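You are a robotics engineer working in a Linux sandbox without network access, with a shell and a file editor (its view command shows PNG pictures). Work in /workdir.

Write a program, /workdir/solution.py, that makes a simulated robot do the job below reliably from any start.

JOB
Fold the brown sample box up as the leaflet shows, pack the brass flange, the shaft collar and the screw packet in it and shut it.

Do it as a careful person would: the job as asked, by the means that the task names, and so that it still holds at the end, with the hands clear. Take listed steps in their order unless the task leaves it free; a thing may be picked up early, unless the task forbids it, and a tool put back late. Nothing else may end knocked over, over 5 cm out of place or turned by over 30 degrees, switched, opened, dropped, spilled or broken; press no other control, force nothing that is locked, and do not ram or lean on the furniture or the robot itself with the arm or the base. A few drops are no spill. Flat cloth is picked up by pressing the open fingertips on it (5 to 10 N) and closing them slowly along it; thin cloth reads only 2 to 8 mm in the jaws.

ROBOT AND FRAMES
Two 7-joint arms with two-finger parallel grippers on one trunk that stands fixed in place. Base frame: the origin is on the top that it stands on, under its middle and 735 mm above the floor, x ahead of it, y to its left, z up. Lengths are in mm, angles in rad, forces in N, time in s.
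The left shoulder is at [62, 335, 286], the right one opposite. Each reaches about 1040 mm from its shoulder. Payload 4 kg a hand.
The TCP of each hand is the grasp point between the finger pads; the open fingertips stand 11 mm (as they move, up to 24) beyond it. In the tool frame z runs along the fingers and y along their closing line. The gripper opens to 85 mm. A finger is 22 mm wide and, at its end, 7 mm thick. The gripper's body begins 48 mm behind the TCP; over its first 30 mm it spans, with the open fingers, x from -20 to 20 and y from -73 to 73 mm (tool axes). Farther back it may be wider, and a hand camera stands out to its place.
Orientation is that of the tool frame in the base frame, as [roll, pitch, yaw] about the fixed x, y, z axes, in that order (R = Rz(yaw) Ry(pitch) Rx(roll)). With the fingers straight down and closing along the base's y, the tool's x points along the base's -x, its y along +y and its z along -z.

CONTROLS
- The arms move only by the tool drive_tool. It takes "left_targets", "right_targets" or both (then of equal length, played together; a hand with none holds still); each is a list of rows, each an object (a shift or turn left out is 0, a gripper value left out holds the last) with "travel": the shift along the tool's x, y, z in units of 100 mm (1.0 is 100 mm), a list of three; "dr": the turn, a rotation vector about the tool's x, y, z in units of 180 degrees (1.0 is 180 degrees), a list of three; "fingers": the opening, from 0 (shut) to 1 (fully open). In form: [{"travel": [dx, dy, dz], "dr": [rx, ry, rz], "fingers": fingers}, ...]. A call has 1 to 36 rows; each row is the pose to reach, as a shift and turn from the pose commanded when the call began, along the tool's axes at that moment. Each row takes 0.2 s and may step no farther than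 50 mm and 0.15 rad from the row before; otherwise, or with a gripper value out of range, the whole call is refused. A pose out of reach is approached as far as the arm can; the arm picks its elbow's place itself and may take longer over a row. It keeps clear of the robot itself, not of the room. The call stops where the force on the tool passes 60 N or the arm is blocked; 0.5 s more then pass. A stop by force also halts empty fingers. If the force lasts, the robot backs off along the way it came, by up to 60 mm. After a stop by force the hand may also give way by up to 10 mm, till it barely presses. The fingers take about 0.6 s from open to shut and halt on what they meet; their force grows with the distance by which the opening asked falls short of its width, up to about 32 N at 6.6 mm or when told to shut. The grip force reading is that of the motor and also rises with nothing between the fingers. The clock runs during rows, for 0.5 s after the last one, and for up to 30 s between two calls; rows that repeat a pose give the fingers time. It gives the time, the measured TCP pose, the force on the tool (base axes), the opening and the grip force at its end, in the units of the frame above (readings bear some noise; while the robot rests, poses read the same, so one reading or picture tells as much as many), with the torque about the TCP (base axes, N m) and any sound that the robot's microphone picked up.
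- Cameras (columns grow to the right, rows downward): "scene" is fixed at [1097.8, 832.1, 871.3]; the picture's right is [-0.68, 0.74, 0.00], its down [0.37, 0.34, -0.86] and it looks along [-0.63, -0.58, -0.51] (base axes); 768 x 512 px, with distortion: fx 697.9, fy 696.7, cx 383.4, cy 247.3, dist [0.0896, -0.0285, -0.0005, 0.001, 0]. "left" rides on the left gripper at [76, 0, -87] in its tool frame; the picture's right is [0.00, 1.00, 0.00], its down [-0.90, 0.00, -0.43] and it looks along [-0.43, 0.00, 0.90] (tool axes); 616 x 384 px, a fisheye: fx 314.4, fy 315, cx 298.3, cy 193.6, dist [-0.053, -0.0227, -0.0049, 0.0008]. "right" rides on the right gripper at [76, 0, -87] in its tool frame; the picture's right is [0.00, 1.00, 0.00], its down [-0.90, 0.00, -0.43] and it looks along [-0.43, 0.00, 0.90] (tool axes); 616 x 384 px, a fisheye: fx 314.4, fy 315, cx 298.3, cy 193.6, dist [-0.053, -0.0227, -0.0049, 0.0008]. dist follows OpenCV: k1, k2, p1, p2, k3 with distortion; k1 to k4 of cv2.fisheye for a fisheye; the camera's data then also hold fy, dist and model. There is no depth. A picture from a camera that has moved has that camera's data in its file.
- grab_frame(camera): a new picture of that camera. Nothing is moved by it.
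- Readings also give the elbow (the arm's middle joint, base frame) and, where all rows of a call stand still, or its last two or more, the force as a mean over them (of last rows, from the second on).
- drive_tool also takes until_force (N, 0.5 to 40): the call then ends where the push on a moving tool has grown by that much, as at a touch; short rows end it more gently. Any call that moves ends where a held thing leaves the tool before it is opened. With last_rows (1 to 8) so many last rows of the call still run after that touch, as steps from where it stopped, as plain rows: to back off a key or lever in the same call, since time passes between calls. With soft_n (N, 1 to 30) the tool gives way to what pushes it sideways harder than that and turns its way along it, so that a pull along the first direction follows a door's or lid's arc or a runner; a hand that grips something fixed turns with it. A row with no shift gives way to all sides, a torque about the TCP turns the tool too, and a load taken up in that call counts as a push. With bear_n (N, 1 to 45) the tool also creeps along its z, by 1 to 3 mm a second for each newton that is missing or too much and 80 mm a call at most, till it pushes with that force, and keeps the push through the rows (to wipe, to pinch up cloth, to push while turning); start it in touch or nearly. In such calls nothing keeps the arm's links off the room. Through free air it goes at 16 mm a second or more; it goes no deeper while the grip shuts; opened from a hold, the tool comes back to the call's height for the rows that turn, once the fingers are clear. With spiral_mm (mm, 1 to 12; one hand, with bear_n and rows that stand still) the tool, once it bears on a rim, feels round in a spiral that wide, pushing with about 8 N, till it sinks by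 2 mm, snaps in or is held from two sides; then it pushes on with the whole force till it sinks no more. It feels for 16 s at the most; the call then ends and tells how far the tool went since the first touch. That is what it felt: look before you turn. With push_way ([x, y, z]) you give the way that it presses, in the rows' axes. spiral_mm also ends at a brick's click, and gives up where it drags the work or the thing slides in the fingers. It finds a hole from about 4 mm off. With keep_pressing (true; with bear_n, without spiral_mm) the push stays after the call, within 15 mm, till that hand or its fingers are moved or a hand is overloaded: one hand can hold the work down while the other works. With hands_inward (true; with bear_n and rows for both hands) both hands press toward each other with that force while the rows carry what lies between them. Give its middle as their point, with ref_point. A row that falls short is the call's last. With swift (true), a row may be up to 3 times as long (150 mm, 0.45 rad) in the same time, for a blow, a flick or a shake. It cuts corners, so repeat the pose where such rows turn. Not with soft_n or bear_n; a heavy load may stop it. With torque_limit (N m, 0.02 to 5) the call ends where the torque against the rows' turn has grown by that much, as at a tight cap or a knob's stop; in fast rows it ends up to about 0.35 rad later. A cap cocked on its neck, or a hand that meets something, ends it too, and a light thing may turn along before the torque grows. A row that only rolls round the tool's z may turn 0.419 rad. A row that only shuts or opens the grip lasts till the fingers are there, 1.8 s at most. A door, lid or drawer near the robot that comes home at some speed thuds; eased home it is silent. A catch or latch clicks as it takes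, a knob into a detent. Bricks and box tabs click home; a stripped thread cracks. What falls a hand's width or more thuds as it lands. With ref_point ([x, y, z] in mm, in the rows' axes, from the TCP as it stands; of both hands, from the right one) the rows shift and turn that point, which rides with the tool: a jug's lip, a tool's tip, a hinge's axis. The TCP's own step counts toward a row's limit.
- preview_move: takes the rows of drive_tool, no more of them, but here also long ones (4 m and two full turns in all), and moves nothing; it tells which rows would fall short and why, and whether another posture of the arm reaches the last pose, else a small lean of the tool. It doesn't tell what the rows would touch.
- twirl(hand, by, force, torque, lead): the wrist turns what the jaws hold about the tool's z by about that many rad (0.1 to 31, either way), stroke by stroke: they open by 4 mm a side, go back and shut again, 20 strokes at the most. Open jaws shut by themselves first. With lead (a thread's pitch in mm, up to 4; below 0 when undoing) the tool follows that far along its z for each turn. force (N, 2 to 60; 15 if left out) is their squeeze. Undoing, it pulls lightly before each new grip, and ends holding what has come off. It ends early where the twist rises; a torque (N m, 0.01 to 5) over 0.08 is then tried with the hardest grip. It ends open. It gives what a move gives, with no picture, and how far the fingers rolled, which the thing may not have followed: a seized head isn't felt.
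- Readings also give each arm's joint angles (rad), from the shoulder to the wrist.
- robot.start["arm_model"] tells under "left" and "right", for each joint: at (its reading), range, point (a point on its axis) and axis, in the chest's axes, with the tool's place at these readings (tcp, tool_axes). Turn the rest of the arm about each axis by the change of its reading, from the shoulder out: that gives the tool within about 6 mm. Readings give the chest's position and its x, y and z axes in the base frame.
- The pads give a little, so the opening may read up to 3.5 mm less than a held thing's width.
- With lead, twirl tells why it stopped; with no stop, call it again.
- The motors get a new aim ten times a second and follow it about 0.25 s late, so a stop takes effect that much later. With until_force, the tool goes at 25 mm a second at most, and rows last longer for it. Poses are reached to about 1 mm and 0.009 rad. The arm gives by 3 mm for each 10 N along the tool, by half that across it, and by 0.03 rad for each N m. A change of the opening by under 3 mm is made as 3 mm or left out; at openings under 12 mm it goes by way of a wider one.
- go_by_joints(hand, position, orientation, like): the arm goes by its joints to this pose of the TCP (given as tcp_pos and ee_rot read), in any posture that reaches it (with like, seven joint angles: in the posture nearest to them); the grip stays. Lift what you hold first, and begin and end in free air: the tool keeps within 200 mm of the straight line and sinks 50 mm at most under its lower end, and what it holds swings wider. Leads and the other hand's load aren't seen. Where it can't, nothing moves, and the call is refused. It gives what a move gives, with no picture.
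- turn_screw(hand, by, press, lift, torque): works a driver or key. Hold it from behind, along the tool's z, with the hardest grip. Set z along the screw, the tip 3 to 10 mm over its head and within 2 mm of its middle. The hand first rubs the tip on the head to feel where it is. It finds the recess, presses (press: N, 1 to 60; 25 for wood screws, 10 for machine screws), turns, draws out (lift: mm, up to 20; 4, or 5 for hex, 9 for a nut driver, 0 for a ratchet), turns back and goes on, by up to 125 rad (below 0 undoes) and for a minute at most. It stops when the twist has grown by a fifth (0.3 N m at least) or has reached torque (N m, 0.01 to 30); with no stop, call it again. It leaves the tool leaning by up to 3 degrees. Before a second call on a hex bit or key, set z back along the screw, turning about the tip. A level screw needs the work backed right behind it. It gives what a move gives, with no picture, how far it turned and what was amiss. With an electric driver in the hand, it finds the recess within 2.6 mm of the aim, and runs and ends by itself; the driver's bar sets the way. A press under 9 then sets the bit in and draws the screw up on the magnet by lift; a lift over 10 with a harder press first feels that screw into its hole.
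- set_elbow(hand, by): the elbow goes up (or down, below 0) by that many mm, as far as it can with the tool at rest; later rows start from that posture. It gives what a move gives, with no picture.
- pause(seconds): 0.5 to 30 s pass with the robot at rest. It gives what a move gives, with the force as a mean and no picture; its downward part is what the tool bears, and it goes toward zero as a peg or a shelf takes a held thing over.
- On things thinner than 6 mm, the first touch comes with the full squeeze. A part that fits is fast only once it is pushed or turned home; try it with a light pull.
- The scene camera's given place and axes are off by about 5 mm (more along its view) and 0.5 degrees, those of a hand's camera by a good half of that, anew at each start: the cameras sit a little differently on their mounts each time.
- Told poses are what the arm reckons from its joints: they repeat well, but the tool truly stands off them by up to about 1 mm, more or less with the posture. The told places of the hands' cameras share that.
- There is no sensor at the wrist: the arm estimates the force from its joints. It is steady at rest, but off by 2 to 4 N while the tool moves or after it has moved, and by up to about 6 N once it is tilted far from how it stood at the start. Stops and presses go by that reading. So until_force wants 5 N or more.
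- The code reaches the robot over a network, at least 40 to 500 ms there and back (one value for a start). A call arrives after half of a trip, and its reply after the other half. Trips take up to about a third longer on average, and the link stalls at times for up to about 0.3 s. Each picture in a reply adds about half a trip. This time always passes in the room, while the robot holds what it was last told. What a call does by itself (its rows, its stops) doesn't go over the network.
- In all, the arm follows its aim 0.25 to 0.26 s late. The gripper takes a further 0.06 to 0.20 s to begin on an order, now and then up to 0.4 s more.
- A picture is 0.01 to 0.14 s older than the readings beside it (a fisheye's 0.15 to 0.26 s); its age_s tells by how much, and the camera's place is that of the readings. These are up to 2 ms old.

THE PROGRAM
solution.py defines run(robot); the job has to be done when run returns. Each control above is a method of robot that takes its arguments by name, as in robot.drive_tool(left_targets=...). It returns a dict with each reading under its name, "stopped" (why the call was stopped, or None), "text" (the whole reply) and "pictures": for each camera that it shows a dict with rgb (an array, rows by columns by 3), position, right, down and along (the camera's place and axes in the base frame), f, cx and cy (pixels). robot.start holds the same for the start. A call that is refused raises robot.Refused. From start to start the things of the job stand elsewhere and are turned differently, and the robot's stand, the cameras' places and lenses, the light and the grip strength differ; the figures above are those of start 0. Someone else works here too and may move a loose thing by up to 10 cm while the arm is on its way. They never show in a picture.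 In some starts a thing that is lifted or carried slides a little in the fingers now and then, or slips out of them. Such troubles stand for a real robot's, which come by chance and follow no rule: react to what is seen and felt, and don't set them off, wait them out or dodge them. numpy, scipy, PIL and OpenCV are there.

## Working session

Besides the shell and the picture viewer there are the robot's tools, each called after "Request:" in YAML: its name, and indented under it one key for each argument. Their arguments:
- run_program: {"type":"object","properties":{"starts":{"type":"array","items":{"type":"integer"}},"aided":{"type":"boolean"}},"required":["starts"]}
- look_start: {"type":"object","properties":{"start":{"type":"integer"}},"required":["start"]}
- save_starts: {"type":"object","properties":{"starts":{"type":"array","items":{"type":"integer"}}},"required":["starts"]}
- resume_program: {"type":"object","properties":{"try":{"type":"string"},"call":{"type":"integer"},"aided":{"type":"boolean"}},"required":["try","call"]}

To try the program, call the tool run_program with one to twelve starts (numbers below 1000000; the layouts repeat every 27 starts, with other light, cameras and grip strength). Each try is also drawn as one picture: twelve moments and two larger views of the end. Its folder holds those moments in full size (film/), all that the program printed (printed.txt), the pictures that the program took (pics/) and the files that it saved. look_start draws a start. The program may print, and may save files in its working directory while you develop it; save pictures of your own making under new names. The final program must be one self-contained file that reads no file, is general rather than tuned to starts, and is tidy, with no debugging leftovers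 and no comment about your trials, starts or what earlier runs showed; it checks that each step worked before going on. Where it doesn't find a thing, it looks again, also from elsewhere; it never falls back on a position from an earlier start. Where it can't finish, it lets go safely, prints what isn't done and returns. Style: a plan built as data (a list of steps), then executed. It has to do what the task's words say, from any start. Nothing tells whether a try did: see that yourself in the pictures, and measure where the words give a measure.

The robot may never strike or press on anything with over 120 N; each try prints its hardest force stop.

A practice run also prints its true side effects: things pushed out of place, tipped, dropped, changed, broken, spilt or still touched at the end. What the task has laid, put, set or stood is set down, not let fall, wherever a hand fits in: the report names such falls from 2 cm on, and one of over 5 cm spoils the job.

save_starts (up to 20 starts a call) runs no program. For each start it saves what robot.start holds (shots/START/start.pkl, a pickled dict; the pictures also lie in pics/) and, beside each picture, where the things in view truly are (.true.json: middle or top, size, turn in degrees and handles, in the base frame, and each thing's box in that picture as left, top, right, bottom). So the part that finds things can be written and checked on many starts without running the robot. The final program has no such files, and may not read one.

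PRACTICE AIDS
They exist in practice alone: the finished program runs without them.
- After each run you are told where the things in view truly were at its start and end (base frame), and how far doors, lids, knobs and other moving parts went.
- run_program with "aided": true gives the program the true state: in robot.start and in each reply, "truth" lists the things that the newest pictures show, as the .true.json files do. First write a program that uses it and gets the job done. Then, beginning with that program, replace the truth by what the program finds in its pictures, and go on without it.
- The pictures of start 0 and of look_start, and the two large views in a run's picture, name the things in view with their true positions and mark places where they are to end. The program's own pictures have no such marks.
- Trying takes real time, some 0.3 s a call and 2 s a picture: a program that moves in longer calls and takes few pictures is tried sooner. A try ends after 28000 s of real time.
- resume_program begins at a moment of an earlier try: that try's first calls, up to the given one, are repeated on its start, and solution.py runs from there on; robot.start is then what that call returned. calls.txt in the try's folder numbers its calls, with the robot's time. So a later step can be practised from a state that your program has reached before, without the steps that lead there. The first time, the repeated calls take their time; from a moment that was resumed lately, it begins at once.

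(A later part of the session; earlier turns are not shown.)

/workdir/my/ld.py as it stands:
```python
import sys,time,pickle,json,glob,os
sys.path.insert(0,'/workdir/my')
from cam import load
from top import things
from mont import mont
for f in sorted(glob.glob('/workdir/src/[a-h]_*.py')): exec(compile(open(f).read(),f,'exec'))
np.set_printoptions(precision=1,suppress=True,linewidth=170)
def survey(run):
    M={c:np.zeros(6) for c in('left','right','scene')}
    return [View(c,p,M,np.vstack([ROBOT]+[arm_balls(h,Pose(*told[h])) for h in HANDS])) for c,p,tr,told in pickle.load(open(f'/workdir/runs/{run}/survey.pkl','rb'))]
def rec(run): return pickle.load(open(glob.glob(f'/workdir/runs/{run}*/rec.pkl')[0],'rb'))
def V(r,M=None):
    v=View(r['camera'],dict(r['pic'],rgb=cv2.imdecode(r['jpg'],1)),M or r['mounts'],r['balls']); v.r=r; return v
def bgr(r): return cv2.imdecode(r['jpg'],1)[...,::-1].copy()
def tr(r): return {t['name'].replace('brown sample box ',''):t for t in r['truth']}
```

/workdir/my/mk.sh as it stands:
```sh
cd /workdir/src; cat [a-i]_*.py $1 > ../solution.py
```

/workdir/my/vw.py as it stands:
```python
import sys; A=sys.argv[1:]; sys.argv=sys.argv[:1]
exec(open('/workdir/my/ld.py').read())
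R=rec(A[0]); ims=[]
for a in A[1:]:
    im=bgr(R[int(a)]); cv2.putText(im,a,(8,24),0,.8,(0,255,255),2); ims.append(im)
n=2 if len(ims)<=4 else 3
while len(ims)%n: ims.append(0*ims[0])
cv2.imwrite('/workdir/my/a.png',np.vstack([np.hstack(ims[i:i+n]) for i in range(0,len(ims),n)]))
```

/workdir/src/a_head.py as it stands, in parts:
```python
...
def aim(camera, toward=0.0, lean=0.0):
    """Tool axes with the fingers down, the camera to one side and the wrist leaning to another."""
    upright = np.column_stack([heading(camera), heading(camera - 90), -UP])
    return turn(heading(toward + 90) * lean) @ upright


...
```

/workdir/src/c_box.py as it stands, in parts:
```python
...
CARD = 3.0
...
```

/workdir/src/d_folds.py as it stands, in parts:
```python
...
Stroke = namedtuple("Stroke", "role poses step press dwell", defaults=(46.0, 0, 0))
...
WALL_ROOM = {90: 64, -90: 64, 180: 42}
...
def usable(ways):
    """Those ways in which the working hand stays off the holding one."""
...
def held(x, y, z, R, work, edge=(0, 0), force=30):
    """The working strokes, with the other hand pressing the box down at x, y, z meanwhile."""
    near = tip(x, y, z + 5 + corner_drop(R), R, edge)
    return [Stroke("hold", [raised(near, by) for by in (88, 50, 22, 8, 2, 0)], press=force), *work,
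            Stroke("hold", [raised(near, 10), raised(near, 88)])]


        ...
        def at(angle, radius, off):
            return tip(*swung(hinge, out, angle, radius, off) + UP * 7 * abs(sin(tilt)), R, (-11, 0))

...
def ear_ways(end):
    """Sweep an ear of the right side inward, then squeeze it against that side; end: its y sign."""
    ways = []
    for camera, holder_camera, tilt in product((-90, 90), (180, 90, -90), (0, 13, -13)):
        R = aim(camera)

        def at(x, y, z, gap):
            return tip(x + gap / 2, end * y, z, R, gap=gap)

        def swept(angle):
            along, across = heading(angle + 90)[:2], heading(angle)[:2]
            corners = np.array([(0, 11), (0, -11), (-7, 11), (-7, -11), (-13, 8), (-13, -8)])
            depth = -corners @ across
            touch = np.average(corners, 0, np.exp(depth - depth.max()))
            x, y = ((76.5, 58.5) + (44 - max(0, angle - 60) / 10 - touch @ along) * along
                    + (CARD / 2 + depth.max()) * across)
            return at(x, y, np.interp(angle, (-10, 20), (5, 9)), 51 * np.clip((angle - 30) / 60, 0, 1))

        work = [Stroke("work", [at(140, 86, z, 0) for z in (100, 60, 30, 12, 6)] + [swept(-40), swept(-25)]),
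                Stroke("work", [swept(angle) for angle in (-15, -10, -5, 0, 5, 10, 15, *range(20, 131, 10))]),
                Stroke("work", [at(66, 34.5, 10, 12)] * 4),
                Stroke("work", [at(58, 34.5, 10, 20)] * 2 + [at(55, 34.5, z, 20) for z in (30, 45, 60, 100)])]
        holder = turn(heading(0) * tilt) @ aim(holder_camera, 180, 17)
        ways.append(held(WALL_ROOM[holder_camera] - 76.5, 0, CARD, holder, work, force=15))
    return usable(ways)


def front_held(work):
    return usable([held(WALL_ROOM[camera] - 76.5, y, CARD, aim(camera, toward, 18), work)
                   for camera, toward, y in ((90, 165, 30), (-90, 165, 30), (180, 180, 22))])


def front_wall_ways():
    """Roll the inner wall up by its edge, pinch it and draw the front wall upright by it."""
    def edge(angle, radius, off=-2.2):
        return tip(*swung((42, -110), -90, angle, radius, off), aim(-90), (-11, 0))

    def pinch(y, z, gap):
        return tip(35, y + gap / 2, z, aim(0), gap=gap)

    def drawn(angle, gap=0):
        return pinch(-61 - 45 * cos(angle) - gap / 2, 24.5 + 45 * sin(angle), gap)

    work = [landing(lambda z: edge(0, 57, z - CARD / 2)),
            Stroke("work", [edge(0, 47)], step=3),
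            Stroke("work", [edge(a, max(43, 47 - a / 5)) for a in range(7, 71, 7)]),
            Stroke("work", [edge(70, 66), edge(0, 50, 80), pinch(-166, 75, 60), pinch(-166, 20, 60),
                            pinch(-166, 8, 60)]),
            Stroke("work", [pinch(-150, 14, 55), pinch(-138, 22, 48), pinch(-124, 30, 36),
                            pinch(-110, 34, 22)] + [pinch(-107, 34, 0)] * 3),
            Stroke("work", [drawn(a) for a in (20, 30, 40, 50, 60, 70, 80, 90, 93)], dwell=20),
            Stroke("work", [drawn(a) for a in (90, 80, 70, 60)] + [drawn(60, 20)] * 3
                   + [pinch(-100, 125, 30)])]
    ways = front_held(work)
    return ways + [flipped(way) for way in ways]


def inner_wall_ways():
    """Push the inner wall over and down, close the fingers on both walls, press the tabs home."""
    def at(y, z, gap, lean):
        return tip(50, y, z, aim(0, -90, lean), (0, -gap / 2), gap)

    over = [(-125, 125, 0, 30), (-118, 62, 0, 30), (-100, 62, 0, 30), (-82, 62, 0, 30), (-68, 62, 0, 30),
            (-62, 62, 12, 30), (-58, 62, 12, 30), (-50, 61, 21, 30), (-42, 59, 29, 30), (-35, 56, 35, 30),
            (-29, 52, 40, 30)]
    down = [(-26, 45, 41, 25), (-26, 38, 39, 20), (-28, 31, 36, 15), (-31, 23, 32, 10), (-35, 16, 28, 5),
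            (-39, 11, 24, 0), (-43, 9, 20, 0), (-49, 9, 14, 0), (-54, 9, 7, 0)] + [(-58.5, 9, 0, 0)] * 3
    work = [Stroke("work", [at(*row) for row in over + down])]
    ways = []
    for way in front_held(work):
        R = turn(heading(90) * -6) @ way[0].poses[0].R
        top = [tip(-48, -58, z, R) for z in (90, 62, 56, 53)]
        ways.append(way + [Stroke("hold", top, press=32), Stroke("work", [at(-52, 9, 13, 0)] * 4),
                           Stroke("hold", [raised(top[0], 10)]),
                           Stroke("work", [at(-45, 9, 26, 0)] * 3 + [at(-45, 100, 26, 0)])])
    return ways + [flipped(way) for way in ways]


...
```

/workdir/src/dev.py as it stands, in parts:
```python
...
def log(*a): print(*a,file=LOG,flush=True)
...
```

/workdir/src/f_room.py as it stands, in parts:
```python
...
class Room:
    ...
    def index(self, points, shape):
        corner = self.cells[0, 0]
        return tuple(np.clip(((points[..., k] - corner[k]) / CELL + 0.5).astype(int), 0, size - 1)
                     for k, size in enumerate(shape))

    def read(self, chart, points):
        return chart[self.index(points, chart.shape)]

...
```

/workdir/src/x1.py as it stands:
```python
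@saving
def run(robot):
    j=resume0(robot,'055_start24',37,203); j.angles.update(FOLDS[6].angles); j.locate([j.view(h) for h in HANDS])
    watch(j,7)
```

Request:
resume_program:
  try: "055_start24"
  call: 203
  aided: true

```text
start 24: the program ran to its end; ended at 509 s after 20 calls; force stops 0; side effects: sample box front is still touched; sample box roll is still touched; sample box inner is still touched; picture: runs/056_start24/film.png
truly, at the start (base frame, mm): brown sample box middle [193.0, 45.0, 2.0], turned 78.0 degrees; brass flange middle [331.0, -127.0, 9.0], turned -163.0 degrees; brown sample box inside top [191.0, 46.0, 3.0], turned 78.0 degrees; shaft collar middle [108.0, -179.0, 9.0], turned -173.0 degrees; screw packet middle [186.0, 287.0, 9.0], turned -5.0 degrees; brown sample box right front ear middle [298.0, 124.0, 2.0], turned to -0.0 degrees (shut 90.0, open 0.0); brown sample box inner wall middle [325.0, 17.0, 2.0], turned to 0.0 degrees (shut 90.0, open 0.0); brown sample box left front ear middle [257.0, -70.0, 2.0], turned to -0.0 degrees (shut 90.0, open 0.0); brown sample box wall top middle [300.0, 22.0, 2.0], turned to -0.0 degrees (shut 90.0, open 0.0); brown sample box front wall middle [275.0, 28.0, 2.0], turned to -0.0 degrees (shut 90.0, open 0.0); brown sample box right side middle [213.0, 142.0, 2.0], turned to -0.0 degrees (shut 90.0, open 0.0); brown sample box left side middle [172.0, -52.0, 2.0], turned to -0.0 degrees (shut 90.0, open 0.0)
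truly, at the end (base frame, mm): brown sample box middle [283.0, -76.0, 55.0], turned 162.0 degrees; brass flange middle [340.0, -340.0, 9.0], turned 166.0 degrees; brown sample box inside top [282.0, -77.0, 56.0], turned 162.0 degrees; shaft collar middle [301.0, -440.0, 9.0], turned 112.0 degrees; screw packet middle [186.0, 287.0, 9.0], turned -5.0 degrees; brown sample box left front ear middle [330.0, -32.0, 100.0], turned to 89.1 degrees (shut 90.0, open 0.0); brown sample box wall top middle [284.0, -2.0, 105.0], turned to 10.4 degrees (shut 90.0, open 0.0); brown sample box inner wall middle [276.0, -23.0, 106.0], turned to 97.4 degrees (shut 90.0, open 0.0); brown sample box front wall middle [292.0, -9.0, 82.0], turned to 71.8 degrees (shut 90.0, open 0.0); brown sample box right front ear middle [248.0, -5.0, 62.0], turned to 88.6 degrees (shut 90.0, open 0.0); brown sample box left side middle [339.0, -96.0, 107.0], turned to 92.0 degrees (shut 90.0, open 0.0); brown sample box right side middle [207.0, -54.0, 44.0], turned to 89.9 degrees (shut 90.0, open 0.0); brown sample box left back ear middle [302.0, -146.0, 89.0], turned to 88.9 degrees (shut 90.0, open 0.0); brown sample box right back ear middle [214.0, -117.0, 49.0], turned to 88.9 degrees (shut 90.0, open 0.0); brown sample box back wall middle [261.0, -156.0, 48.0], turned to 3.2 degrees (shut 90.0, open 0.0); brown sample box lid middle [237.0, -232.0, 46.0], turned to 2.5 degrees (shut 90.0, open 0.0)
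truly, parts that move: brown sample box right front ear turns from 90 (shut) to 0 (open) degrees: -0 at the start, -22.3 to 167.1 on the way, 88.6 at the end; brown sample box inner wall turns from 90 (shut) to 0 (open) degrees: 0 at the start, -1.9 to 108.2 on the way, 97.4 at the end; brown sample box left front ear turns from 90 (shut) to 0 (open) degrees: -0 at the start, -42.3 to 164.3 on the way, 89.1 at the end; brown sample box wall top turns from 90 (shut) to 0 (open) degrees: -0 at the start, -0 to 17.8 on the way, 10.4 at the end; brown sample box front wall turns from 90 (shut) to 0 (open) degrees: -0 at the start, -0.2 to 90.6 on the way, 71.8 at the end; brown sample box right side turns from 90 (shut) to 0 (open) degrees: -0 at the start, -0 to 90.6 on the way, 89.9 at the end; brown sample box left side turns from 90 (shut) to 0 (open) degrees: -0 at the start, -0 to 95.3 on the way, 92 at the end; brown sample box right back ear turns from 90 (shut) to 0 (open) degrees: -22.4 at the start, -22.4 to 165.7 on the way, 88.9 at the end
```

```bash
cd /workdir; cat > my/l.sh <<'E'
cat /workdir/runs/$1*/log.txt | grep -v "mine sync" | sed "s/[{}',]//g; s/: /=/g; s/  */ /g" | cut -c1-${2:-130}
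E
sh my/l.sh 056
```

```text
 loc 205 v1 [256.6 -60.9 161.5] err [-0.4 0.1 -0.5] moved 2.0 290/0/0.23
inner wall 6 5 0 28
 pressed [34.2 21.3 5.6] [-2.5 -1.5 27.5] 
#212 s1w v2 [-53 -58 17] F [-4 -2 9] o43 iw=96 rs=90 rbe=89 wt=13 rfe=90 lfe=89 fw=70 lbe=89 ls=92 |=[256 -66 158]
#214 s2h v3 [35 22 89] F [ 0 -1 0] o0 iw=103 wt=15 fw=71 |=[255 -68 160]
 pressed [ 47.7 -62.1 52.6] [0.5 1.4 29.3] iw=108 rs=90 rbe=89 wt=15 rfe=88 lfe=89 fw=70 lbe=89 ls=92
#219 s4w v5 [-51 -59 13] F [-1 -4 4] o38 iw=108 rs=91 rfe=89 |=[253 -69 158]
#221 s5h v6 [ 48 -55 85] F [ 2 0 -2] o0 rs=90 wt=14 fw=70 |=[253 -70 159]
#223 s6w v7 [-51 -57 102] F [ 1 -1 0] o35 iw=97 wt=10 fw=72 bw=3 l=2 |=[283 -76 162]
```

```bash
cd /workdir; python - <<'E'
p='src/d_folds.py'; s=open(p).read()
old=s[s.index('    over = [(-125, 125'):s.index('    ways = []\n    for way in front_held(work)')]
new='''    rows = [[(-125, 125, 0, 30), (-118, 62, 0, 30), (-100, 62, 0, 30), (-82, 62, 0, 30), (-68, 62, 0, 30)],
            [(-58, 62, 12, 30), (-50, 61, 20, 30), (-42, 59, 26, 30)],
            [(-35, 56, 30, 30), (-31, 52, 34, 30)],
            [(-31, 46, 32, 22), (-32, 40, 29.5, 14)],
            [(-35, 33, 26, 6), (-40, 27, 21, 0)],
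            [(-46, 23, 15, 0), (-53, 21, 7, 0)] + [(-57, 21, 0, 0)] * 2,
            [(-47, 21, 18, 0)] * 2 + [(-47, 9, 18, 0)],
            [(-58.5, 9, 0, 0)] * 3]
    work = [Stroke("work", [at(*row) for row in part]) for part in rows]
'''
s=s.replace(old,new); open(p,'w').write(s)
E
sh my/mk.sh "dev.py x1.py"
```

```text
(no output)
```

Request:
resume_program:
  try: "055_start24"
  call: 203
  aided: true

```text
start 24: the program ran to its end; ended at 524 s after 34 calls; force stops 0; side effects: sample box front is still touched; sample box inner is still touched; picture: runs/057_start24/film.png
truly, at the start (base frame, mm): brown sample box middle [193.0, 45.0, 2.0], turned 78.0 degrees; brass flange middle [331.0, -127.0, 9.0], turned -163.0 degrees; brown sample box inside top [191.0, 46.0, 3.0], turned 78.0 degrees; shaft collar middle [108.0, -179.0, 9.0], turned -173.0 degrees; screw packet middle [186.0, 287.0, 9.0], turned -5.0 degrees; brown sample box right front ear middle [298.0, 124.0, 2.0], turned to -0.0 degrees (shut 90.0, open 0.0); brown sample box inner wall middle [325.0, 17.0, 2.0], turned to 0.0 degrees (shut 90.0, open 0.0); brown sample box left front ear middle [257.0, -70.0, 2.0], turned to -0.0 degrees (shut 90.0, open 0.0); brown sample box wall top middle [300.0, 22.0, 2.0], turned to -0.0 degrees (shut 90.0, open 0.0); brown sample box front wall middle [275.0, 28.0, 2.0], turned to -0.0 degrees (shut 90.0, open 0.0); brown sample box right side middle [213.0, 142.0, 2.0], turned to -0.0 degrees (shut 90.0, open 0.0); brown sample box left side middle [172.0, -52.0, 2.0], turned to -0.0 degrees (shut 90.0, open 0.0)
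truly, at the end (base frame, mm): brown sample box middle [273.0, -71.0, 57.0], turned 156.0 degrees; brass flange middle [340.0, -340.0, 9.0], turned 166.0 degrees; brown sample box inside top [272.0, -72.0, 58.0], turned 156.0 degrees; shaft collar middle [301.0, -440.0, 9.0], turned 112.0 degrees; screw packet middle [186.0, 287.0, 9.0], turned -5.0 degrees; brown sample box left front ear middle [324.0, -33.0, 102.0], turned to 89.2 degrees (shut 90.0, open 0.0); brown sample box wall top middle [280.0, 0.0, 107.0], turned to 10.6 degrees (shut 90.0, open 0.0); brown sample box right front ear middle [245.0, 3.0, 64.0], turned to 88.8 degrees (shut 90.0, open 0.0); brown sample box inner wall middle [273.0, -20.0, 104.0], turned to 105.9 degrees (shut 90.0, open 0.0); brown sample box front wall middle [288.0, -7.0, 84.0], turned to 74.0 degrees (shut 90.0, open 0.0); brown sample box left side middle [327.0, -98.0, 108.0], turned to 91.9 degrees (shut 90.0, open 0.0); brown sample box right side middle [200.0, -41.0, 46.0], turned to 89.9 degrees (shut 90.0, open 0.0); brown sample box right back ear middle [200.0, -105.0, 49.0], turned to 88.9 degrees (shut 90.0, open 0.0); brown sample box left back ear middle [285.0, -143.0, 90.0], turned to 88.9 degrees (shut 90.0, open 0.0); brown sample box back wall middle [242.0, -149.0, 48.0], turned to 3.4 degrees (shut 90.0, open 0.0); brown sample box right lid wing middle [136.0, -191.0, 10.0], turned to 1.5 degrees (shut 90.0, open 0.0)
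truly, parts that move: brown sample box right front ear turns from 90 (shut) to 0 (open) degrees: -0 at the start, -0 to 90.2 on the way, 88.8 at the end; brown sample box inner wall turns from 90 (shut) to 0 (open) degrees: 0 at the start, 0 to 112.9 on the way, 105.9 at the end; brown sample box left front ear turns from 90 (shut) to 0 (open) degrees: -0 at the start, -0 to 90.1 on the way, 89.2 at the end; brown sample box wall top turns from 90 (shut) to 0 (open) degrees: -0 at the start, -0 to 13.1 on the way, 10.6 at the end; brown sample box front wall turns from 90 (shut) to 0 (open) degrees: -0 at the start, -0 to 90.5 on the way, 74 at the end; brown sample box right side turns from 90 (shut) to 0 (open) degrees: -0 at the start, -0 to 90.2 on the way, 89.9 at the end; brown sample box left side turns from 90 (shut) to 0 (open) degrees: -0 at the start, -0 to 92 on the way, 91.9 at the end; brown sample box right back ear turns from 90 (shut) to 0 (open) degrees: 89.2 at the start, 88.9 to 89.2 on the way, 88.9 at the end
```

```bash
cd /workdir; sh my/l.sh 057
```

```text
 loc 205 v1 [256.5 -61.1 161.5] err [-0.5 -0.1 -0.5] moved 2.2 291/0/0.23
inner wall 6 5 0 28
 pressed [34.5 21.5 5.4] [-3.3 -0.9 29.7] 
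#212 s1w v2 [-50 -68 62] F [ 1 -4 0] o0 iw=21 rs=90 rbe=89 wt=8 rfe=90 lfe=89 fw=83 lbe=89 ls=92 |=[257 -61 162]
#214 s2w v3 [-51 -55 56] F [ 0 -6 6] o29 iw=17 wt=9 lfe=90 fw=90 |=[257 -61 161]
#216 s3w v4 [-52 -49 48] F [ 0 -9 11] o38 iw=18 wt=7 |=[257 -63 160]
#218 s4w v5 [-53 -53 45] F [ 3 -16 19] o35 iw=44 lfe=89 fw=83
#220 s5w v6 [-53 -54 40] F [ 2 -13 28] o35 iw=62 wt=9 fw=82 |=[256 -63 160]
#222 s6w v7 [-53 -57 33] F [ 0 -5 20] o38 iw=72 wt=12 fw=76
#224 s7w v8 [-53 -55 15] F [-2 -1 12] o36 iw=101 fw=83
#226 s8w v9 [-53 -57 15] F [-2 0 9] o36 iw=105 wt=11 fw=80
#228 s9h v10 [34 22 90] F [ 1 0 -1] o0 iw=108 wt=10 |=[256 -65 161]
 pressed [ 47.1 -62.7 54.2] [0.3 3.4 29.5] iw=113 rs=90 rbe=89 wt=12 rfe=89 lfe=89 fw=77 lbe=89 bw=-1 ls=92
#233 s11w v12 [-51 -59 13] F [ 1 -2 6] o35 iw=113 wt=13 rfe=89 fw=78 bw=-1 |=[253 -67 159]
#235 s12h v13 [ 49 -54 86] F [ 2 -2 0] o0 iw=112 wt=12 fw=75 bw=0
#237 s13w v14 [-50 -57 101] F [1 0 0] o35 iw=106 wt=11 fw=74 bw=3 l=3 rlw=2 |=[273 -71 156]
```

```bash
cd /workdir; python - <<'E'
p='src/d_folds.py'; s=open(p).read()
old=s[s.index('    rows = [[(-125, 125'):s.index('            [(-31, 46, 32, 22)')]
new='''    rows = [[(-125, 125, 0, 12)] + [(y, 64, 0, 12) for y in (-120, -100, -82, -66, -52, -40)],
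            [(-40, 64, gap, 12) for gap in (11, 22, 33, 44)],
            [(-36, 57, 44, 19), (-33, 53, 40, 25), (-32, 51, 32, 25)],
'''
s=s.replace(old,new); open(p,'w').write(s)
E
sh my/mk.sh "dev.py x1.py"
```

```text
(no output)
```

Request:
resume_program:
  try: "055_start24"
  call: 203
  aided: true

```text
start 24: the program ran to its end; ended at 527 s after 36 calls; force stops 0; side effects: none; picture: runs/058_start24/film.png
truly, at the start (base frame, mm): brown sample box middle [193.0, 45.0, 2.0], turned 78.0 degrees; brass flange middle [331.0, -127.0, 9.0], turned -163.0 degrees; brown sample box inside top [191.0, 46.0, 3.0], turned 78.0 degrees; shaft collar middle [108.0, -179.0, 9.0], turned -173.0 degrees; screw packet middle [186.0, 287.0, 9.0], turned -5.0 degrees; brown sample box right front ear middle [298.0, 124.0, 2.0], turned to -0.0 degrees (shut 90.0, open 0.0); brown sample box inner wall middle [325.0, 17.0, 2.0], turned to 0.0 degrees (shut 90.0, open 0.0); brown sample box left front ear middle [257.0, -70.0, 2.0], turned to -0.0 degrees (shut 90.0, open 0.0); brown sample box wall top middle [300.0, 22.0, 2.0], turned to -0.0 degrees (shut 90.0, open 0.0); brown sample box front wall middle [275.0, 28.0, 2.0], turned to -0.0 degrees (shut 90.0, open 0.0); brown sample box right side middle [213.0, 142.0, 2.0], turned to -0.0 degrees (shut 90.0, open 0.0); brown sample box left side middle [172.0, -52.0, 2.0], turned to -0.0 degrees (shut 90.0, open 0.0)
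truly, at the end (base frame, mm): brown sample box middle [251.0, -85.0, 2.0], turned 157.0 degrees; brass flange middle [340.0, -340.0, 9.0], turned 166.0 degrees; brown sample box inside top [250.0, -86.0, 3.0], turned 157.0 degrees; shaft collar middle [301.0, -440.0, 9.0], turned 112.0 degrees; screw packet middle [186.0, 287.0, 9.0], turned -5.0 degrees; brown sample box inner wall middle [282.0, -12.0, 61.0], turned to 63.8 degrees (shut 90.0, open 0.0); brown sample box right front ear middle [230.0, -12.0, 24.0], turned to 88.8 degrees (shut 90.0, open 0.0); brown sample box wall top middle [286.0, -1.0, 40.0], turned to 10.1 degrees (shut 90.0, open 0.0); brown sample box left front ear middle [317.0, -49.0, 23.0], turned to 88.6 degrees (shut 90.0, open 0.0); brown sample box front wall middle [280.0, -15.0, 19.0], turned to 52.2 degrees (shut 90.0, open 0.0); brown sample box right side middle [180.0, -54.0, 24.0], turned to 90.0 degrees (shut 90.0, open 0.0); brown sample box left side middle [320.0, -115.0, 24.0], turned to 92.0 degrees (shut 90.0, open 0.0); brown sample box right back ear middle [180.0, -118.0, 24.0], turned to 88.9 degrees (shut 90.0, open 0.0); brown sample box left back ear middle [274.0, -158.0, 23.0], turned to 88.8 degrees (shut 90.0, open 0.0); brown sample box back wall middle [217.0, -162.0, 2.0], turned to -0.1 degrees (shut 90.0, open 0.0); brown sample box right lid wing middle [104.0, -202.0, 2.0], turned to 0.9 degrees (shut 90.0, open 0.0)
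truly, parts that move: brown sample box right front ear turns from 90 (shut) to 0 (open) degrees: -0 at the start, -0 to 91.2 on the way, 88.8 at the end; brown sample box inner wall turns from 90 (shut) to 0 (open) degrees: 0 at the start, 0 to 108 on the way, 63.8 at the end; brown sample box left front ear turns from 90 (shut) to 0 (open) degrees: -0 at the start, -0 to 90.8 on the way, 88.6 at the end; brown sample box wall top turns from 90 (shut) to 0 (open) degrees: -0 at the start, -0 to 22.7 on the way, 10.1 at the end; brown sample box front wall turns from 90 (shut) to 0 (open) degrees: -0 at the start, -0 to 90.7 on the way, 52.2 at the end; brown sample box right side turns from 90 (shut) to 0 (open) degrees: -0 at the start, -0 to 90.8 on the way, 90 at the end; brown sample box left side turns from 90 (shut) to 0 (open) degrees: -0 at the start, -0 to 92 on the way, 92 at the end; brown sample box right back ear turns from 90 (shut) to 0 (open) degrees: 89.2 at the start, 88.9 to 89.2 on the way, 88.9 at the end
```

```bash
cd /workdir; sh my/l.sh 058
```

```text
 loc 205 v1 [256.5 -61. 161.5] err [-0.5 -0. -0.5] moved 2.2 295/0/0.23
inner wall 6 5 0 28
 pressed [34.5 21.6 5.4] [-2.7 -1.2 27.1] 
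#212 s1w v2 [-54 -48 66] F [ -3 -17 6] o0 iw=16 rs=90 rbe=89 wt=11 rfe=91 lfe=91 fw=91 lbe=89 ls=92 |=[255 -68 156]
#214 s2w v3 [-51 -62 61] F [-1 -3 5] o46 iw=26 wt=10 rfe=90 lfe=90 fw=86
#216 s3w v4 [-50 -48 45] F [ 0 -6 4] o36 iw=38 wt=14 lfe=89 fw=82
 STOP 217 drive_tool stopped in row 2 (left hand)=the held thing left the tool; the commanded pose is now the 
#219 s4w v5 [-51 -47 39] F [ 1 -8 8] o33 iw=51 wt=16 fw=81
#221 s5w v6 [-51 -47 35] F [ 4 -2 21] o31 iw=64 wt=21 lfe=90 fw=85
#223 s6w v7 [-52 -55 30] F [ 2 -3 18] o33 iw=80 wt=23 lfe=89 fw=74 |=[256 -68 156]
#225 s7w v8 [-52 -55 17] F [ 0 -5 16] o36 iw=105 wt=16 fw=73
#227 s8w v9 [-53 -57 16] F [-1 -2 14] o36 iw=107 rfe=88 fw=71
#229 s9h v10 [34 21 90] F [ 3 1 -2] o0 |=[256 -69 156]
 pressed [ 47.9 -59. 51.8] [-2.5 -4.5 29.7] iw=108 rs=90 rbe=89 wt=16 rfe=89 lfe=89 fw=72 lbe=89 ls=92 rlw=1
#234 s11w v12 [-53 -58 15] F [ 0 -4 13] o35 iw=108 rs=91 rfe=89 fw=73 rlw=1 |=[255 -68 156]
#236 s12h v13 [ 48 -57 86] F [1 0 0] o0 bw=-1 |=[255 -69 156]
 STOP 237 drive_tool stopped in row 5 (left hand)=the held thing left the tool; the commanded pose is now the 
#239 s13w v14 [-50 -58 102] F [1 0 0] o35 iw=64 rs=90 wt=10 fw=52 bw=0 |=[251 -85 157]
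```

```bash
cd /workdir; python my/vw.py 058 0 1 2 3 4 6; ls runs/058*/film
```

```text
00_469s.png
01_469s.png
02_499s.png
03_499s.png
04_499s.png
05_499s.png
06_525s.png
07_525s.png
08_525s.png
09_525s.png
10_527s.png
11_527s.png
```

View /workdir/my/a.png

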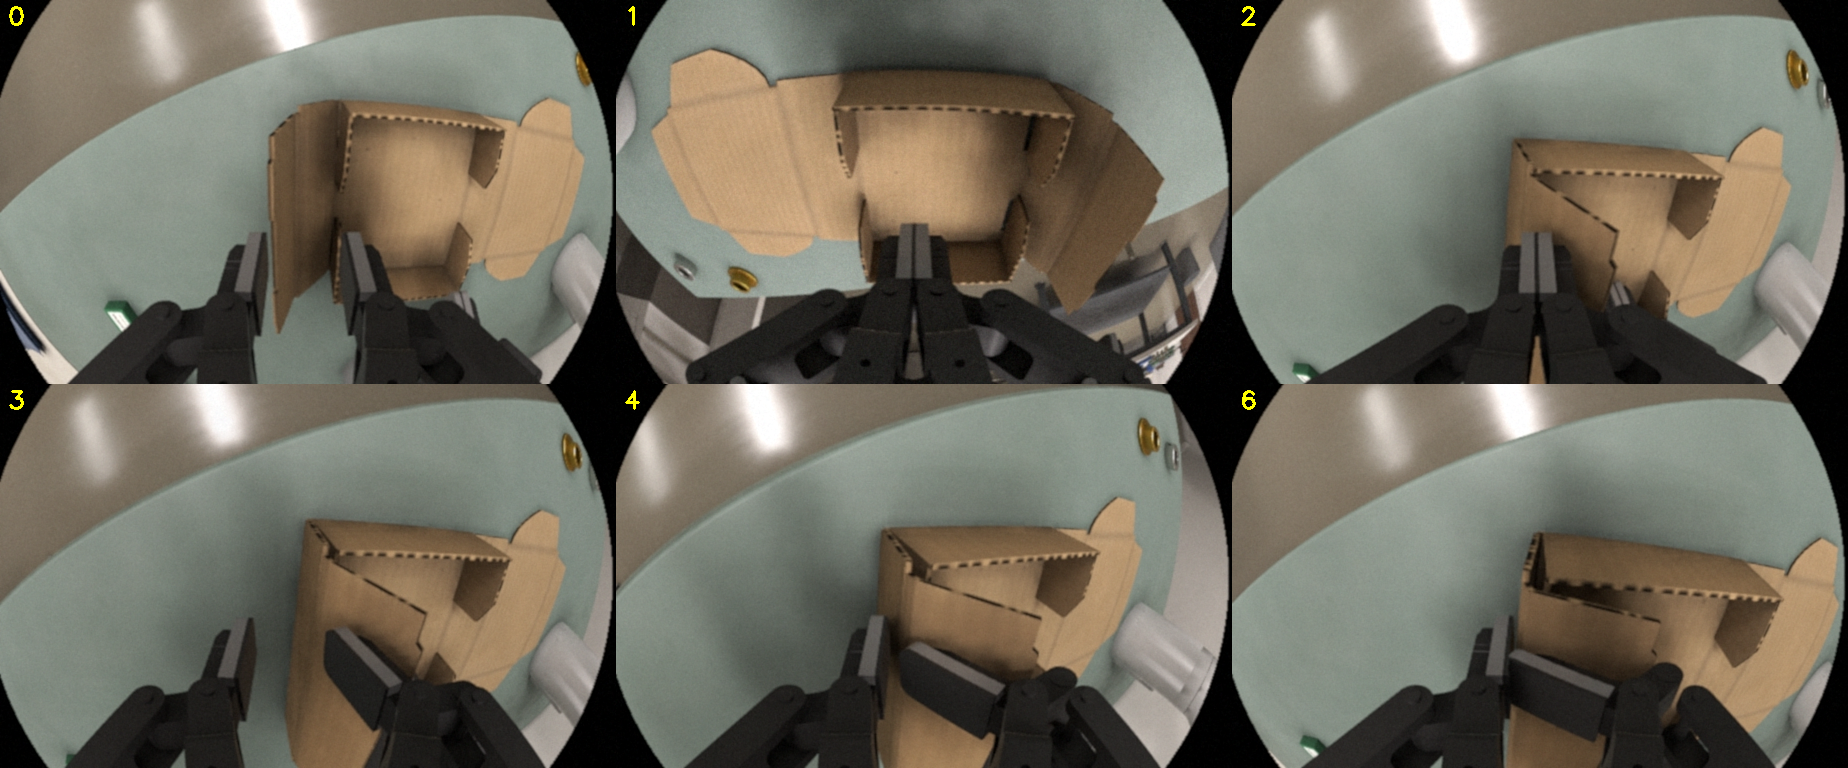

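```bash
cd /workdir; python - <<'E'
p='src/d_folds.py'; s=open(p).read()
old=s[s.index('def front_held(work):'):s.index('def front_wall_ways')]
new='''def front_held(work, cameras):
    return usable([held(WALL_ROOM[camera] - 76.5, 26, CARD, aim(camera, 170, 18), work) for camera in cameras])


'''
s=s.replace(old,new).replace('    ways = front_held(work)\n','    ways = front_held(work, (90, -90, 180))\n').replace('for way in front_held(work):','for way in front_held(work, (90, -90)):')
open(p,'w').write(s)
E
sh my/mk.sh "dev.py x1.py"; cat my/t8.py | cut -c1-260
```

```text
exec(open('/workdir/my/ld.py').read())
exec(open('/workdir/my/clear.py').read().split('def body')[0])
def hsdf(pose,X):
    m,h=hand_boxes(pose.gap/85); L=(X-pose.p)@pose.R; d=np.abs(L[:,None]-m)-h
    d1=(np.linalg.norm(np.maximum(d,0),axis=2)+np.minimum(d.max(2),0)).min(1)
    cyl=np.hypot(np.maximum(np.hypot(L[:,0],L[:,1])-38,0),np.maximum(L[:,2]+100,0))
    return np.minimum(d1,cyl).min()
def hpts(pose):
    m,h=hand_boxes(pose.gap/85); P=(m[:,None]+h[:,None]*_U).reshape(-1,3)
    P=np.r_[P,[(38*cos(a),38*sin(a),z) for a in range(0,360,20) for z in range(-100,-260,-20)]]
    return P@pose.R.T+pose.p
def cloud(angles,skip=()):
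    F=panel_frames(angles); P=np.vstack([np.r_[rim(n,3,0)[0],rim(n,3,3)[0]]@F[n].T for n in F if not any(s in n for s in skip)]); return P[P[:,2]>8]
def check(ways,angles,skip=()):
    C=cloud(angles); C2=cloud(angles,skip)
    for way in ways:
        H=next(s.poses[-1] for s in way if s.press); W=poses_of(way,'work')
        print(' ball %.0f true %.0f hold-box %.0f work-box %.0f'%(min(ball_gap(hand_balls(H),hand_balls(p)) for p in W),min(min(hsdf(H,hpts(p)),hsdf(p,hpts(H))) for p in W),min(hsdf(p,C) for p in poses_of(way,'hold')[:6]),min(hsdf(p,C2) for p in W)))
if __name__=='__main__':
    usable=lambda w:w
    print('side'); check(crease_ways((76.5, 0), 0, 44.5, 159, 25, 153, 44)[:6],{'left side':95})
    A={'left side':91,'right side':91,**{s+e:89 for s in('left ','right ') for e in('front ear','back ear')}}
    print('ear'); check(ear_ways(-1)[:9],A,('right side','right front'))
    print('fw'); check(front_wall_ways()[:3],A)
    print('iw'); check(inner_wall_ways()[:3],A,('front ear',))
    A.update({"front wall": 90, "wall top": 92, "inner wall": 88,'left lid wing':100})
    print('wing'); check(crease_ways((72.5, 172), 0, 36.5, 171, 1, 153, 40)[:6],A)
    A['right lid wing']=100
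    print('flap'); check(crease_ways((0, 219.5), 90, 37.5, 140, 0, 160, 0)[:6],A)
```

Request:
resume_program:
  try: "055_start24"
  call: 203
  aided: true

```text
start 24: the program ran to its end; ended at 510 s after 34 calls; force stops 0; side effects: sample box front is still touched; sample box roll is still touched; sample box inner is still touched; picture: runs/059_start24/film.png
truly, at the start (base frame, mm): brown sample box middle [193.0, 45.0, 2.0], turned 78.0 degrees; brass flange middle [331.0, -127.0, 9.0], turned -163.0 degrees; brown sample box inside top [191.0, 46.0, 3.0], turned 78.0 degrees; shaft collar middle [108.0, -179.0, 9.0], turned -173.0 degrees; screw packet middle [186.0, 287.0, 9.0], turned -5.0 degrees; brown sample box right front ear middle [298.0, 124.0, 2.0], turned to -0.0 degrees (shut 90.0, open 0.0); brown sample box inner wall middle [325.0, 17.0, 2.0], turned to 0.0 degrees (shut 90.0, open 0.0); brown sample box left front ear middle [257.0, -70.0, 2.0], turned to -0.0 degrees (shut 90.0, open 0.0); brown sample box wall top middle [300.0, 22.0, 2.0], turned to -0.0 degrees (shut 90.0, open 0.0); brown sample box front wall middle [275.0, 28.0, 2.0], turned to -0.0 degrees (shut 90.0, open 0.0); brown sample box right side middle [213.0, 142.0, 2.0], turned to -0.0 degrees (shut 90.0, open 0.0); brown sample box left side middle [172.0, -52.0, 2.0], turned to -0.0 degrees (shut 90.0, open 0.0)
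truly, at the end (base frame, mm): brown sample box middle [274.0, -59.0, 57.0], turned 163.0 degrees; brass flange middle [340.0, -340.0, 9.0], turned 166.0 degrees; brown sample box inside top [273.0, -61.0, 58.0], turned 163.0 degrees; shaft collar middle [301.0, -440.0, 9.0], turned 112.0 degrees; screw packet middle [186.0, 287.0, 9.0], turned -5.0 degrees; brown sample box left front ear middle [321.0, -14.0, 102.0], turned to 89.4 degrees (shut 90.0, open 0.0); brown sample box wall top middle [270.0, 4.0, 102.0], turned to 48.3 degrees (shut 90.0, open 0.0); brown sample box left side middle [329.0, -78.0, 112.0], turned to 89.8 degrees (shut 90.0, open 0.0); brown sample box inner wall middle [273.0, -11.0, 86.0], turned to 104.1 degrees (shut 90.0, open 0.0); brown sample box front wall middle [281.0, 3.0, 80.0], turned to 87.2 degrees (shut 90.0, open 0.0); brown sample box right side middle [199.0, -37.0, 42.0], turned to 90.3 degrees (shut 90.0, open 0.0); brown sample box left back ear middle [291.0, -127.0, 97.0], turned to 88.9 degrees (shut 90.0, open 0.0); brown sample box right back ear middle [204.0, -100.0, 51.0], turned to 89.0 degrees (shut 90.0, open 0.0); brown sample box back wall middle [250.0, -140.0, 53.0], turned to 1.1 degrees (shut 90.0, open 0.0); brown sample box left lid wing middle [302.0, -242.0, 92.0], turned to 0.1 degrees (shut 90.0, open 0.0); brown sample box lid middle [228.0, -216.0, 51.0], turned to 0.6 degrees (shut 90.0, open 0.0)
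truly, parts that move: brown sample box right front ear turns from 90 (shut) to 0 (open) degrees: -0 at the start, -0 to 92.1 on the way, 89.5 at the end; brown sample box inner wall turns from 90 (shut) to 0 (open) degrees: 0 at the start, 0 to 134.8 on the way, 104.1 at the end; brown sample box left front ear turns from 90 (shut) to 0 (open) degrees: -0 at the start, -0 to 92.5 on the way, 89.4 at the end; brown sample box wall top turns from 90 (shut) to 0 (open) degrees: -0 at the start, -0 to 70.9 on the way, 48.3 at the end; brown sample box front wall turns from 90 (shut) to 0 (open) degrees: -0 at the start, -0 to 90.8 on the way, 87.2 at the end; brown sample box right side turns from 90 (shut) to 0 (open) degrees: -0 at the start, -0 to 90.9 on the way, 90.3 at the end; brown sample box left side turns from 90 (shut) to 0 (open) degrees: -0 at the start, -0 to 92 on the way, 89.8 at the end; brown sample box right back ear turns from 90 (shut) to 0 (open) degrees: 89.2 at the start, 89 to 89.2 on the way, 89 at the end
```

```bash
cd /workdir; sh my/l.sh 059
```

```text
 loc 205 v1 [256.5 -61.1 161.5] err [-0.5 -0.1 -0.5] moved 2.2 297/1/0.23
inner wall 4 3 0 26
 pressed [12.7 25.6 3.1] [-3.4 -0.2 24.7] 
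#212 s1w v2 [-50 -40 65] F [ 0 -4 2] o0 iw=46 rs=90 rbe=89 wt=18 rfe=90 lfe=90 fw=91 lbe=89 ls=92 |=[257 -61 162]
#214 s2w v3 [-50 -60 61] F [-1 0 4] o44 iw=50 wt=16 fw=90
#216 s3w v4 [-50 -47 46] F [ 0 -5 5] o33 iw=72 wt=21 fw=91
#218 s4w v5 [-50 -48 38] F [ 0 -5 5] o29 iw=97 wt=20 rfe=91 lfe=91
#220 s5w v6 [-50 -53 30] F [ 1 -5 10] o20 iw=129 wt=18 rfe=92 lfe=92 |=[257 -61 161]
#222 s6w v7 [-51 -55 27] F [ 2 0 14] o14 iw=134 wt=27 rfe=90 lfe=90
#224 s7w v8 [-51 -53 13] F [0 3 9] o19 iw=132 wt=30
#226 s8w v9 [-51 -57 11] F [0 4 4] o12 iw=126 rs=91 wt=50
#228 s9h v10 [13 26 88] F [ 2 -2 -2] o0 iw=122 wt=58 |=[256 -60 161]
 pressed [ 46.7 -58.5 50.7] [-2.4 -3.2 28.7] iw=120 rs=91 rbe=89 wt=60 rfe=90 lfe=90 fw=91 lbe=89 ls=92
#233 s11w v12 [-49 -58 9] F [1 0 2] o14 iw=105 wt=71 fw=90 bw=-1 rlw=1 |=[255 -60 161]
#235 s12h v13 [ 48 -57 85] F [ 1 -1 -1] o0 iw=111 wt=62 bw=0 |=[256 -59 162]
#237 s13w v14 [-50 -58 100] F [0 0 2] o26 iw=104 rs=90 wt=48 lfe=89 fw=87 bw=1 ls=90 l=1 |=[274 -59 163]
```

```bash
cd /workdir; python - <<'E'
p='src/d_folds.py'; s=open(p).read()
s=s.replace('''Stroke("hold", top, press=32), Stroke("work", [at(-52, 9, 13, 0)] * 4),''','''Stroke("hold", top, press=35),
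                           *[Stroke("work", [at(gap / 2 - 58.5, 9, gap, 0)] * 3) for gap in (14, 0, 14, 0, 14)],''')
open(p,'w').write(s)
E
sh my/mk.sh "dev.py x1.py"
```

```text
(no output)
```

Request:
resume_program:
  try: "055_start24"
  call: 203
  aided: true

```text
start 24: the program ran to its end; ended at 520 s after 43 calls; force stops 0; side effects: none; picture: runs/060_start24/film.png
truly, at the start (base frame, mm): brown sample box middle [193.0, 45.0, 2.0], turned 78.0 degrees; brass flange middle [331.0, -127.0, 9.0], turned -163.0 degrees; brown sample box inside top [191.0, 46.0, 3.0], turned 78.0 degrees; shaft collar middle [108.0, -179.0, 9.0], turned -173.0 degrees; screw packet middle [186.0, 287.0, 9.0], turned -5.0 degrees; brown sample box right front ear middle [298.0, 124.0, 2.0], turned to -0.0 degrees (shut 90.0, open 0.0); brown sample box inner wall middle [325.0, 17.0, 2.0], turned to 0.0 degrees (shut 90.0, open 0.0); brown sample box left front ear middle [257.0, -70.0, 2.0], turned to -0.0 degrees (shut 90.0, open 0.0); brown sample box wall top middle [300.0, 22.0, 2.0], turned to -0.0 degrees (shut 90.0, open 0.0); brown sample box front wall middle [275.0, 28.0, 2.0], turned to -0.0 degrees (shut 90.0, open 0.0); brown sample box right side middle [213.0, 142.0, 2.0], turned to -0.0 degrees (shut 90.0, open 0.0); brown sample box left side middle [172.0, -52.0, 2.0], turned to -0.0 degrees (shut 90.0, open 0.0)
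truly, at the end (base frame, mm): brown sample box middle [255.0, -60.0, 2.0], turned 161.0 degrees; brass flange middle [340.0, -340.0, 9.0], turned 166.0 degrees; brown sample box inside top [255.0, -61.0, 3.0], turned 161.0 degrees; shaft collar middle [301.0, -440.0, 9.0], turned 112.0 degrees; screw packet middle [186.0, 287.0, 9.0], turned -5.0 degrees; brown sample box wall top middle [274.0, -5.0, 46.0], turned to 93.2 degrees (shut 90.0, open 0.0); brown sample box front wall middle [275.0, -1.0, 24.0], turned to 89.4 degrees (shut 90.0, open 0.0); brown sample box inner wall middle [273.0, -8.0, 24.0], turned to 85.9 degrees (shut 90.0, open 0.0); brown sample box right side middle [183.0, -35.0, 24.0], turned to 90.4 degrees (shut 90.0, open 0.0); brown sample box left side middle [327.0, -85.0, 24.0], turned to 91.7 degrees (shut 90.0, open 0.0); brown sample box right back ear middle [188.0, -99.0, 24.0], turned to 89.1 degrees (shut 90.0, open 0.0); brown sample box left back ear middle [284.0, -132.0, 23.0], turned to 89.1 degrees (shut 90.0, open 0.0); brown sample box back wall middle [228.0, -140.0, 2.0], turned to -0.0 degrees (shut 90.0, open 0.0); brown sample box right lid wing middle [118.0, -188.0, 2.0], turned to 0.7 degrees (shut 90.0, open 0.0); brown sample box lid middle [202.0, -214.0, 2.0], turned to 0.0 degrees (shut 90.0, open 0.0); brown sample box left lid wing middle [285.0, -246.0, 2.0], turned to 0.1 degrees (shut 90.0, open 0.0)
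truly, parts that move: brown sample box right front ear turns from 90 (shut) to 0 (open) degrees: -0 at the start, -0 to 92.1 on the way, 89.6 at the end; brown sample box inner wall turns from 90 (shut) to 0 (open) degrees: 0 at the start, 0 to 136.3 on the way, 85.9 at the end; brown sample box left front ear turns from 90 (shut) to 0 (open) degrees: -0 at the start, -0 to 91.9 on the way, 89.6 at the end; brown sample box wall top turns from 90 (shut) to 0 (open) degrees: -0 at the start, -0 to 94.8 on the way, 93.2 at the end; brown sample box front wall turns from 90 (shut) to 0 (open) degrees: -0 at the start, -0 to 90.8 on the way, 89.4 at the end; brown sample box right side turns from 90 (shut) to 0 (open) degrees: -0 at the start, -0 to 90.9 on the way, 90.4 at the end; brown sample box left side turns from 90 (shut) to 0 (open) degrees: -0 at the start, -0 to 92 on the way, 91.7 at the end; brown sample box right back ear turns from 90 (shut) to 0 (open) degrees: 89.2 at the start, 89.1 to 89.2 on the way, 89.1 at the end
```

```bash
cd /workdir; sh my/l.sh 060 | tail -n +8
```

```text
 STOP 219 drive_tool stopped in row 2 (left hand)=the held thing left the tool; the commanded pose is now the 
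#221 s5w v6 [-51 -52 30] F [ 0 -4 7] o21 iw=130 wt=15 rfe=90 lfe=90 fw=90 |=[257 -61 161]
#223 s6w v7 [-51 -55 28] F [ 3 0 14] o15 iw=136 wt=24 fw=91
#225 s7w v8 [-52 -53 15] F [ 0 2 11] o19 iw=134 wt=27
#227 s8w v9 [-51 -57 12] F [-1 2 6] o12 iw=126 rs=91 wt=50
#229 s9h v10 [13 26 88] F [ 1 -1 -2] o0 iw=122 wt=57 |=[256 -61 161]
 pressed [ 46.7 -58.7 50.8] [-1.6 -3.8 32.8] iw=121 rs=91 rbe=89 wt=59 rfe=90 lfe=90 fw=91 lbe=89 ls=92
#234 s11w v12 [-50 -58 10] F [1 0 3] o14 iw=105 wt=71 fw=90 bw=-1 rlw=1
#236 s12w v13 [-50 -58 10] F [ 1 -1 3] o9 iw=110 wt=70 |=[255 -61 161]
#238 s13w v14 [-50 -58 10] F [ 1 -1 2] o14 iw=106 rs=90 wt=72 |=[255 -60 161]
#240 s14w v15 [-50 -59 10] F [ 1 -2 2] o9 iw=105 wt=75 |=[256 -60 161]
 HEARD 241 heard=click click
#242 s15w v16 [-50 -58 10] F [ 1 -2 2] o14 iw=86 wt=95 |=[255 -60 161]
#244 s16h v17 [ 49 -58 82] F [ 1 -1 0] o0 wt=93 fw=89 bw=0
#246 s17w v18 [-50 -58 101] F [0 1 0] o26 
```

```bash
cd /workdir; sed -i 's/Stroke("hold", top, press=35),/Stroke("hold", top, press=45),/; s/for gap in (14, 0, 14, 0, 14)\]/for gap in (7, 13, 0, 7, 13)]/' src/d_folds.py
sh my/mk.sh "dev.py x1.py"
```

```text
(no output)
```

Request:
resume_program:
  try: "055_start24"
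  call: 203
  aided: true

```text
start 24: the program ran to its end; ended at 520 s after 42 calls; force stops 0; side effects: none; picture: runs/061_start24/film.png
truly, at the start (base frame, mm): brown sample box middle [193.0, 45.0, 2.0], turned 78.0 degrees; brass flange middle [331.0, -127.0, 9.0], turned -163.0 degrees; brown sample box inside top [191.0, 46.0, 3.0], turned 78.0 degrees; shaft collar middle [108.0, -179.0, 9.0], turned -173.0 degrees; screw packet middle [186.0, 287.0, 9.0], turned -5.0 degrees; brown sample box right front ear middle [298.0, 124.0, 2.0], turned to -0.0 degrees (shut 90.0, open 0.0); brown sample box inner wall middle [325.0, 17.0, 2.0], turned to 0.0 degrees (shut 90.0, open 0.0); brown sample box left front ear middle [257.0, -70.0, 2.0], turned to -0.0 degrees (shut 90.0, open 0.0); brown sample box wall top middle [300.0, 22.0, 2.0], turned to -0.0 degrees (shut 90.0, open 0.0); brown sample box front wall middle [275.0, 28.0, 2.0], turned to -0.0 degrees (shut 90.0, open 0.0); brown sample box right side middle [213.0, 142.0, 2.0], turned to -0.0 degrees (shut 90.0, open 0.0); brown sample box left side middle [172.0, -52.0, 2.0], turned to -0.0 degrees (shut 90.0, open 0.0)
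truly, at the end (base frame, mm): brown sample box middle [256.0, -61.0, 2.0], turned 161.0 degrees; brass flange middle [340.0, -340.0, 9.0], turned 166.0 degrees; brown sample box inside top [255.0, -63.0, 3.0], turned 161.0 degrees; shaft collar middle [301.0, -440.0, 9.0], turned 112.0 degrees; screw packet middle [186.0, 287.0, 9.0], turned -5.0 degrees; brown sample box wall top middle [275.0, -6.0, 46.0], turned to 93.3 degrees (shut 90.0, open 0.0); brown sample box front wall middle [276.0, -3.0, 24.0], turned to 89.4 degrees (shut 90.0, open 0.0); brown sample box inner wall middle [274.0, -10.0, 24.0], turned to 85.8 degrees (shut 90.0, open 0.0); brown sample box right side middle [184.0, -37.0, 24.0], turned to 90.9 degrees (shut 90.0, open 0.0); brown sample box left side middle [328.0, -86.0, 24.0], turned to 91.7 degrees (shut 90.0, open 0.0); brown sample box right back ear middle [189.0, -101.0, 24.0], turned to 89.1 degrees (shut 90.0, open 0.0); brown sample box left back ear middle [285.0, -133.0, 23.0], turned to 89.1 degrees (shut 90.0, open 0.0); brown sample box back wall middle [229.0, -141.0, 2.0], turned to -0.0 degrees (shut 90.0, open 0.0); brown sample box right lid wing middle [119.0, -190.0, 2.0], turned to 0.7 degrees (shut 90.0, open 0.0); brown sample box lid middle [204.0, -216.0, 2.0], turned to 0.0 degrees (shut 90.0, open 0.0); brown sample box left lid wing middle [287.0, -247.0, 2.0], turned to 0.1 degrees (shut 90.0, open 0.0)
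truly, parts that move: brown sample box right front ear turns from 90 (shut) to 0 (open) degrees: -0 at the start, -0 to 92 on the way, 89.6 at the end; brown sample box inner wall turns from 90 (shut) to 0 (open) degrees: 0 at the start, 0 to 135.5 on the way, 85.8 at the end; brown sample box left front ear turns from 90 (shut) to 0 (open) degrees: -0 at the start, -0 to 92.1 on the way, 89.6 at the end; brown sample box wall top turns from 90 (shut) to 0 (open) degrees: -0 at the start, -0 to 95.8 on the way, 93.3 at the end; brown sample box front wall turns from 90 (shut) to 0 (open) degrees: -0 at the start, -0 to 90.7 on the way, 89.4 at the end; brown sample box right side turns from 90 (shut) to 0 (open) degrees: -0 at the start, -0 to 90.9 on the way, 90.9 at the end; brown sample box left side turns from 90 (shut) to 0 (open) degrees: -0 at the start, -0 to 92 on the way, 91.7 at the end; brown sample box right back ear turns from 90 (shut) to 0 (open) degrees: 89.2 at the start, 89.1 to 89.2 on the way, 89.1 at the end
```

```bash
cd /workdir; sh my/l.sh 061 | tail -n +8
```

```text
#220 s5w v6 [-51 -53 30] F [ 1 -6 10] o20 iw=130 wt=17 lfe=92 |=[257 -61 161]
#222 s6w v7 [-51 -55 27] F [ 2 -1 15] o14 iw=135 wt=26 rfe=90 lfe=90
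#224 s7w v8 [-50 -54 11] F [-1 3 4] o17 iw=130 wt=31 fw=90
#226 s8w v9 [-49 -58 9] F [2 1 1] o9 iw=123 rs=91 wt=56 fw=91 |=[257 -61 162]
#228 s9h v10 [12 27 89] F [ 2 -1 0] o0 iw=122 wt=58 |=[257 -62 161]
 pressed [ 47.5 -60.1 50.8] [-1.3 -1.5 36.0] iw=120 rs=91 rbe=89 wt=59 rfe=90 lfe=90 fw=91 lbe=89 ls=92
#233 s11w v12 [-50 -58 8] F [ 0 -1 -2] o10 iw=108 wt=72 fw=90 |=[257 -61 161]
 HEARD 234 heard=click click
#235 s12w v13 [-50 -58 11] F [ 1 -2 2] o13 iw=85 wt=96 bw=-1
#237 s13w v14 [-50 -58 11] F [ 2 -3 2] o10 iw=86 wt=95
#239 s14w v15 [-50 -58 11] F [ 2 -2 2] o10 
#241 s15w v16 [-50 -58 10] F [ 2 -2 3] o13 iw=85 wt=96
#243 s16h v17 [ 47 -57 77] F [ 2 0 -2] o0 iw=86 wt=93 fw=89 bw=0 |=[256 -61 161]
#245 s17w v18 [-49 -58 101] F [0 1 1] o26 rlw=1
```

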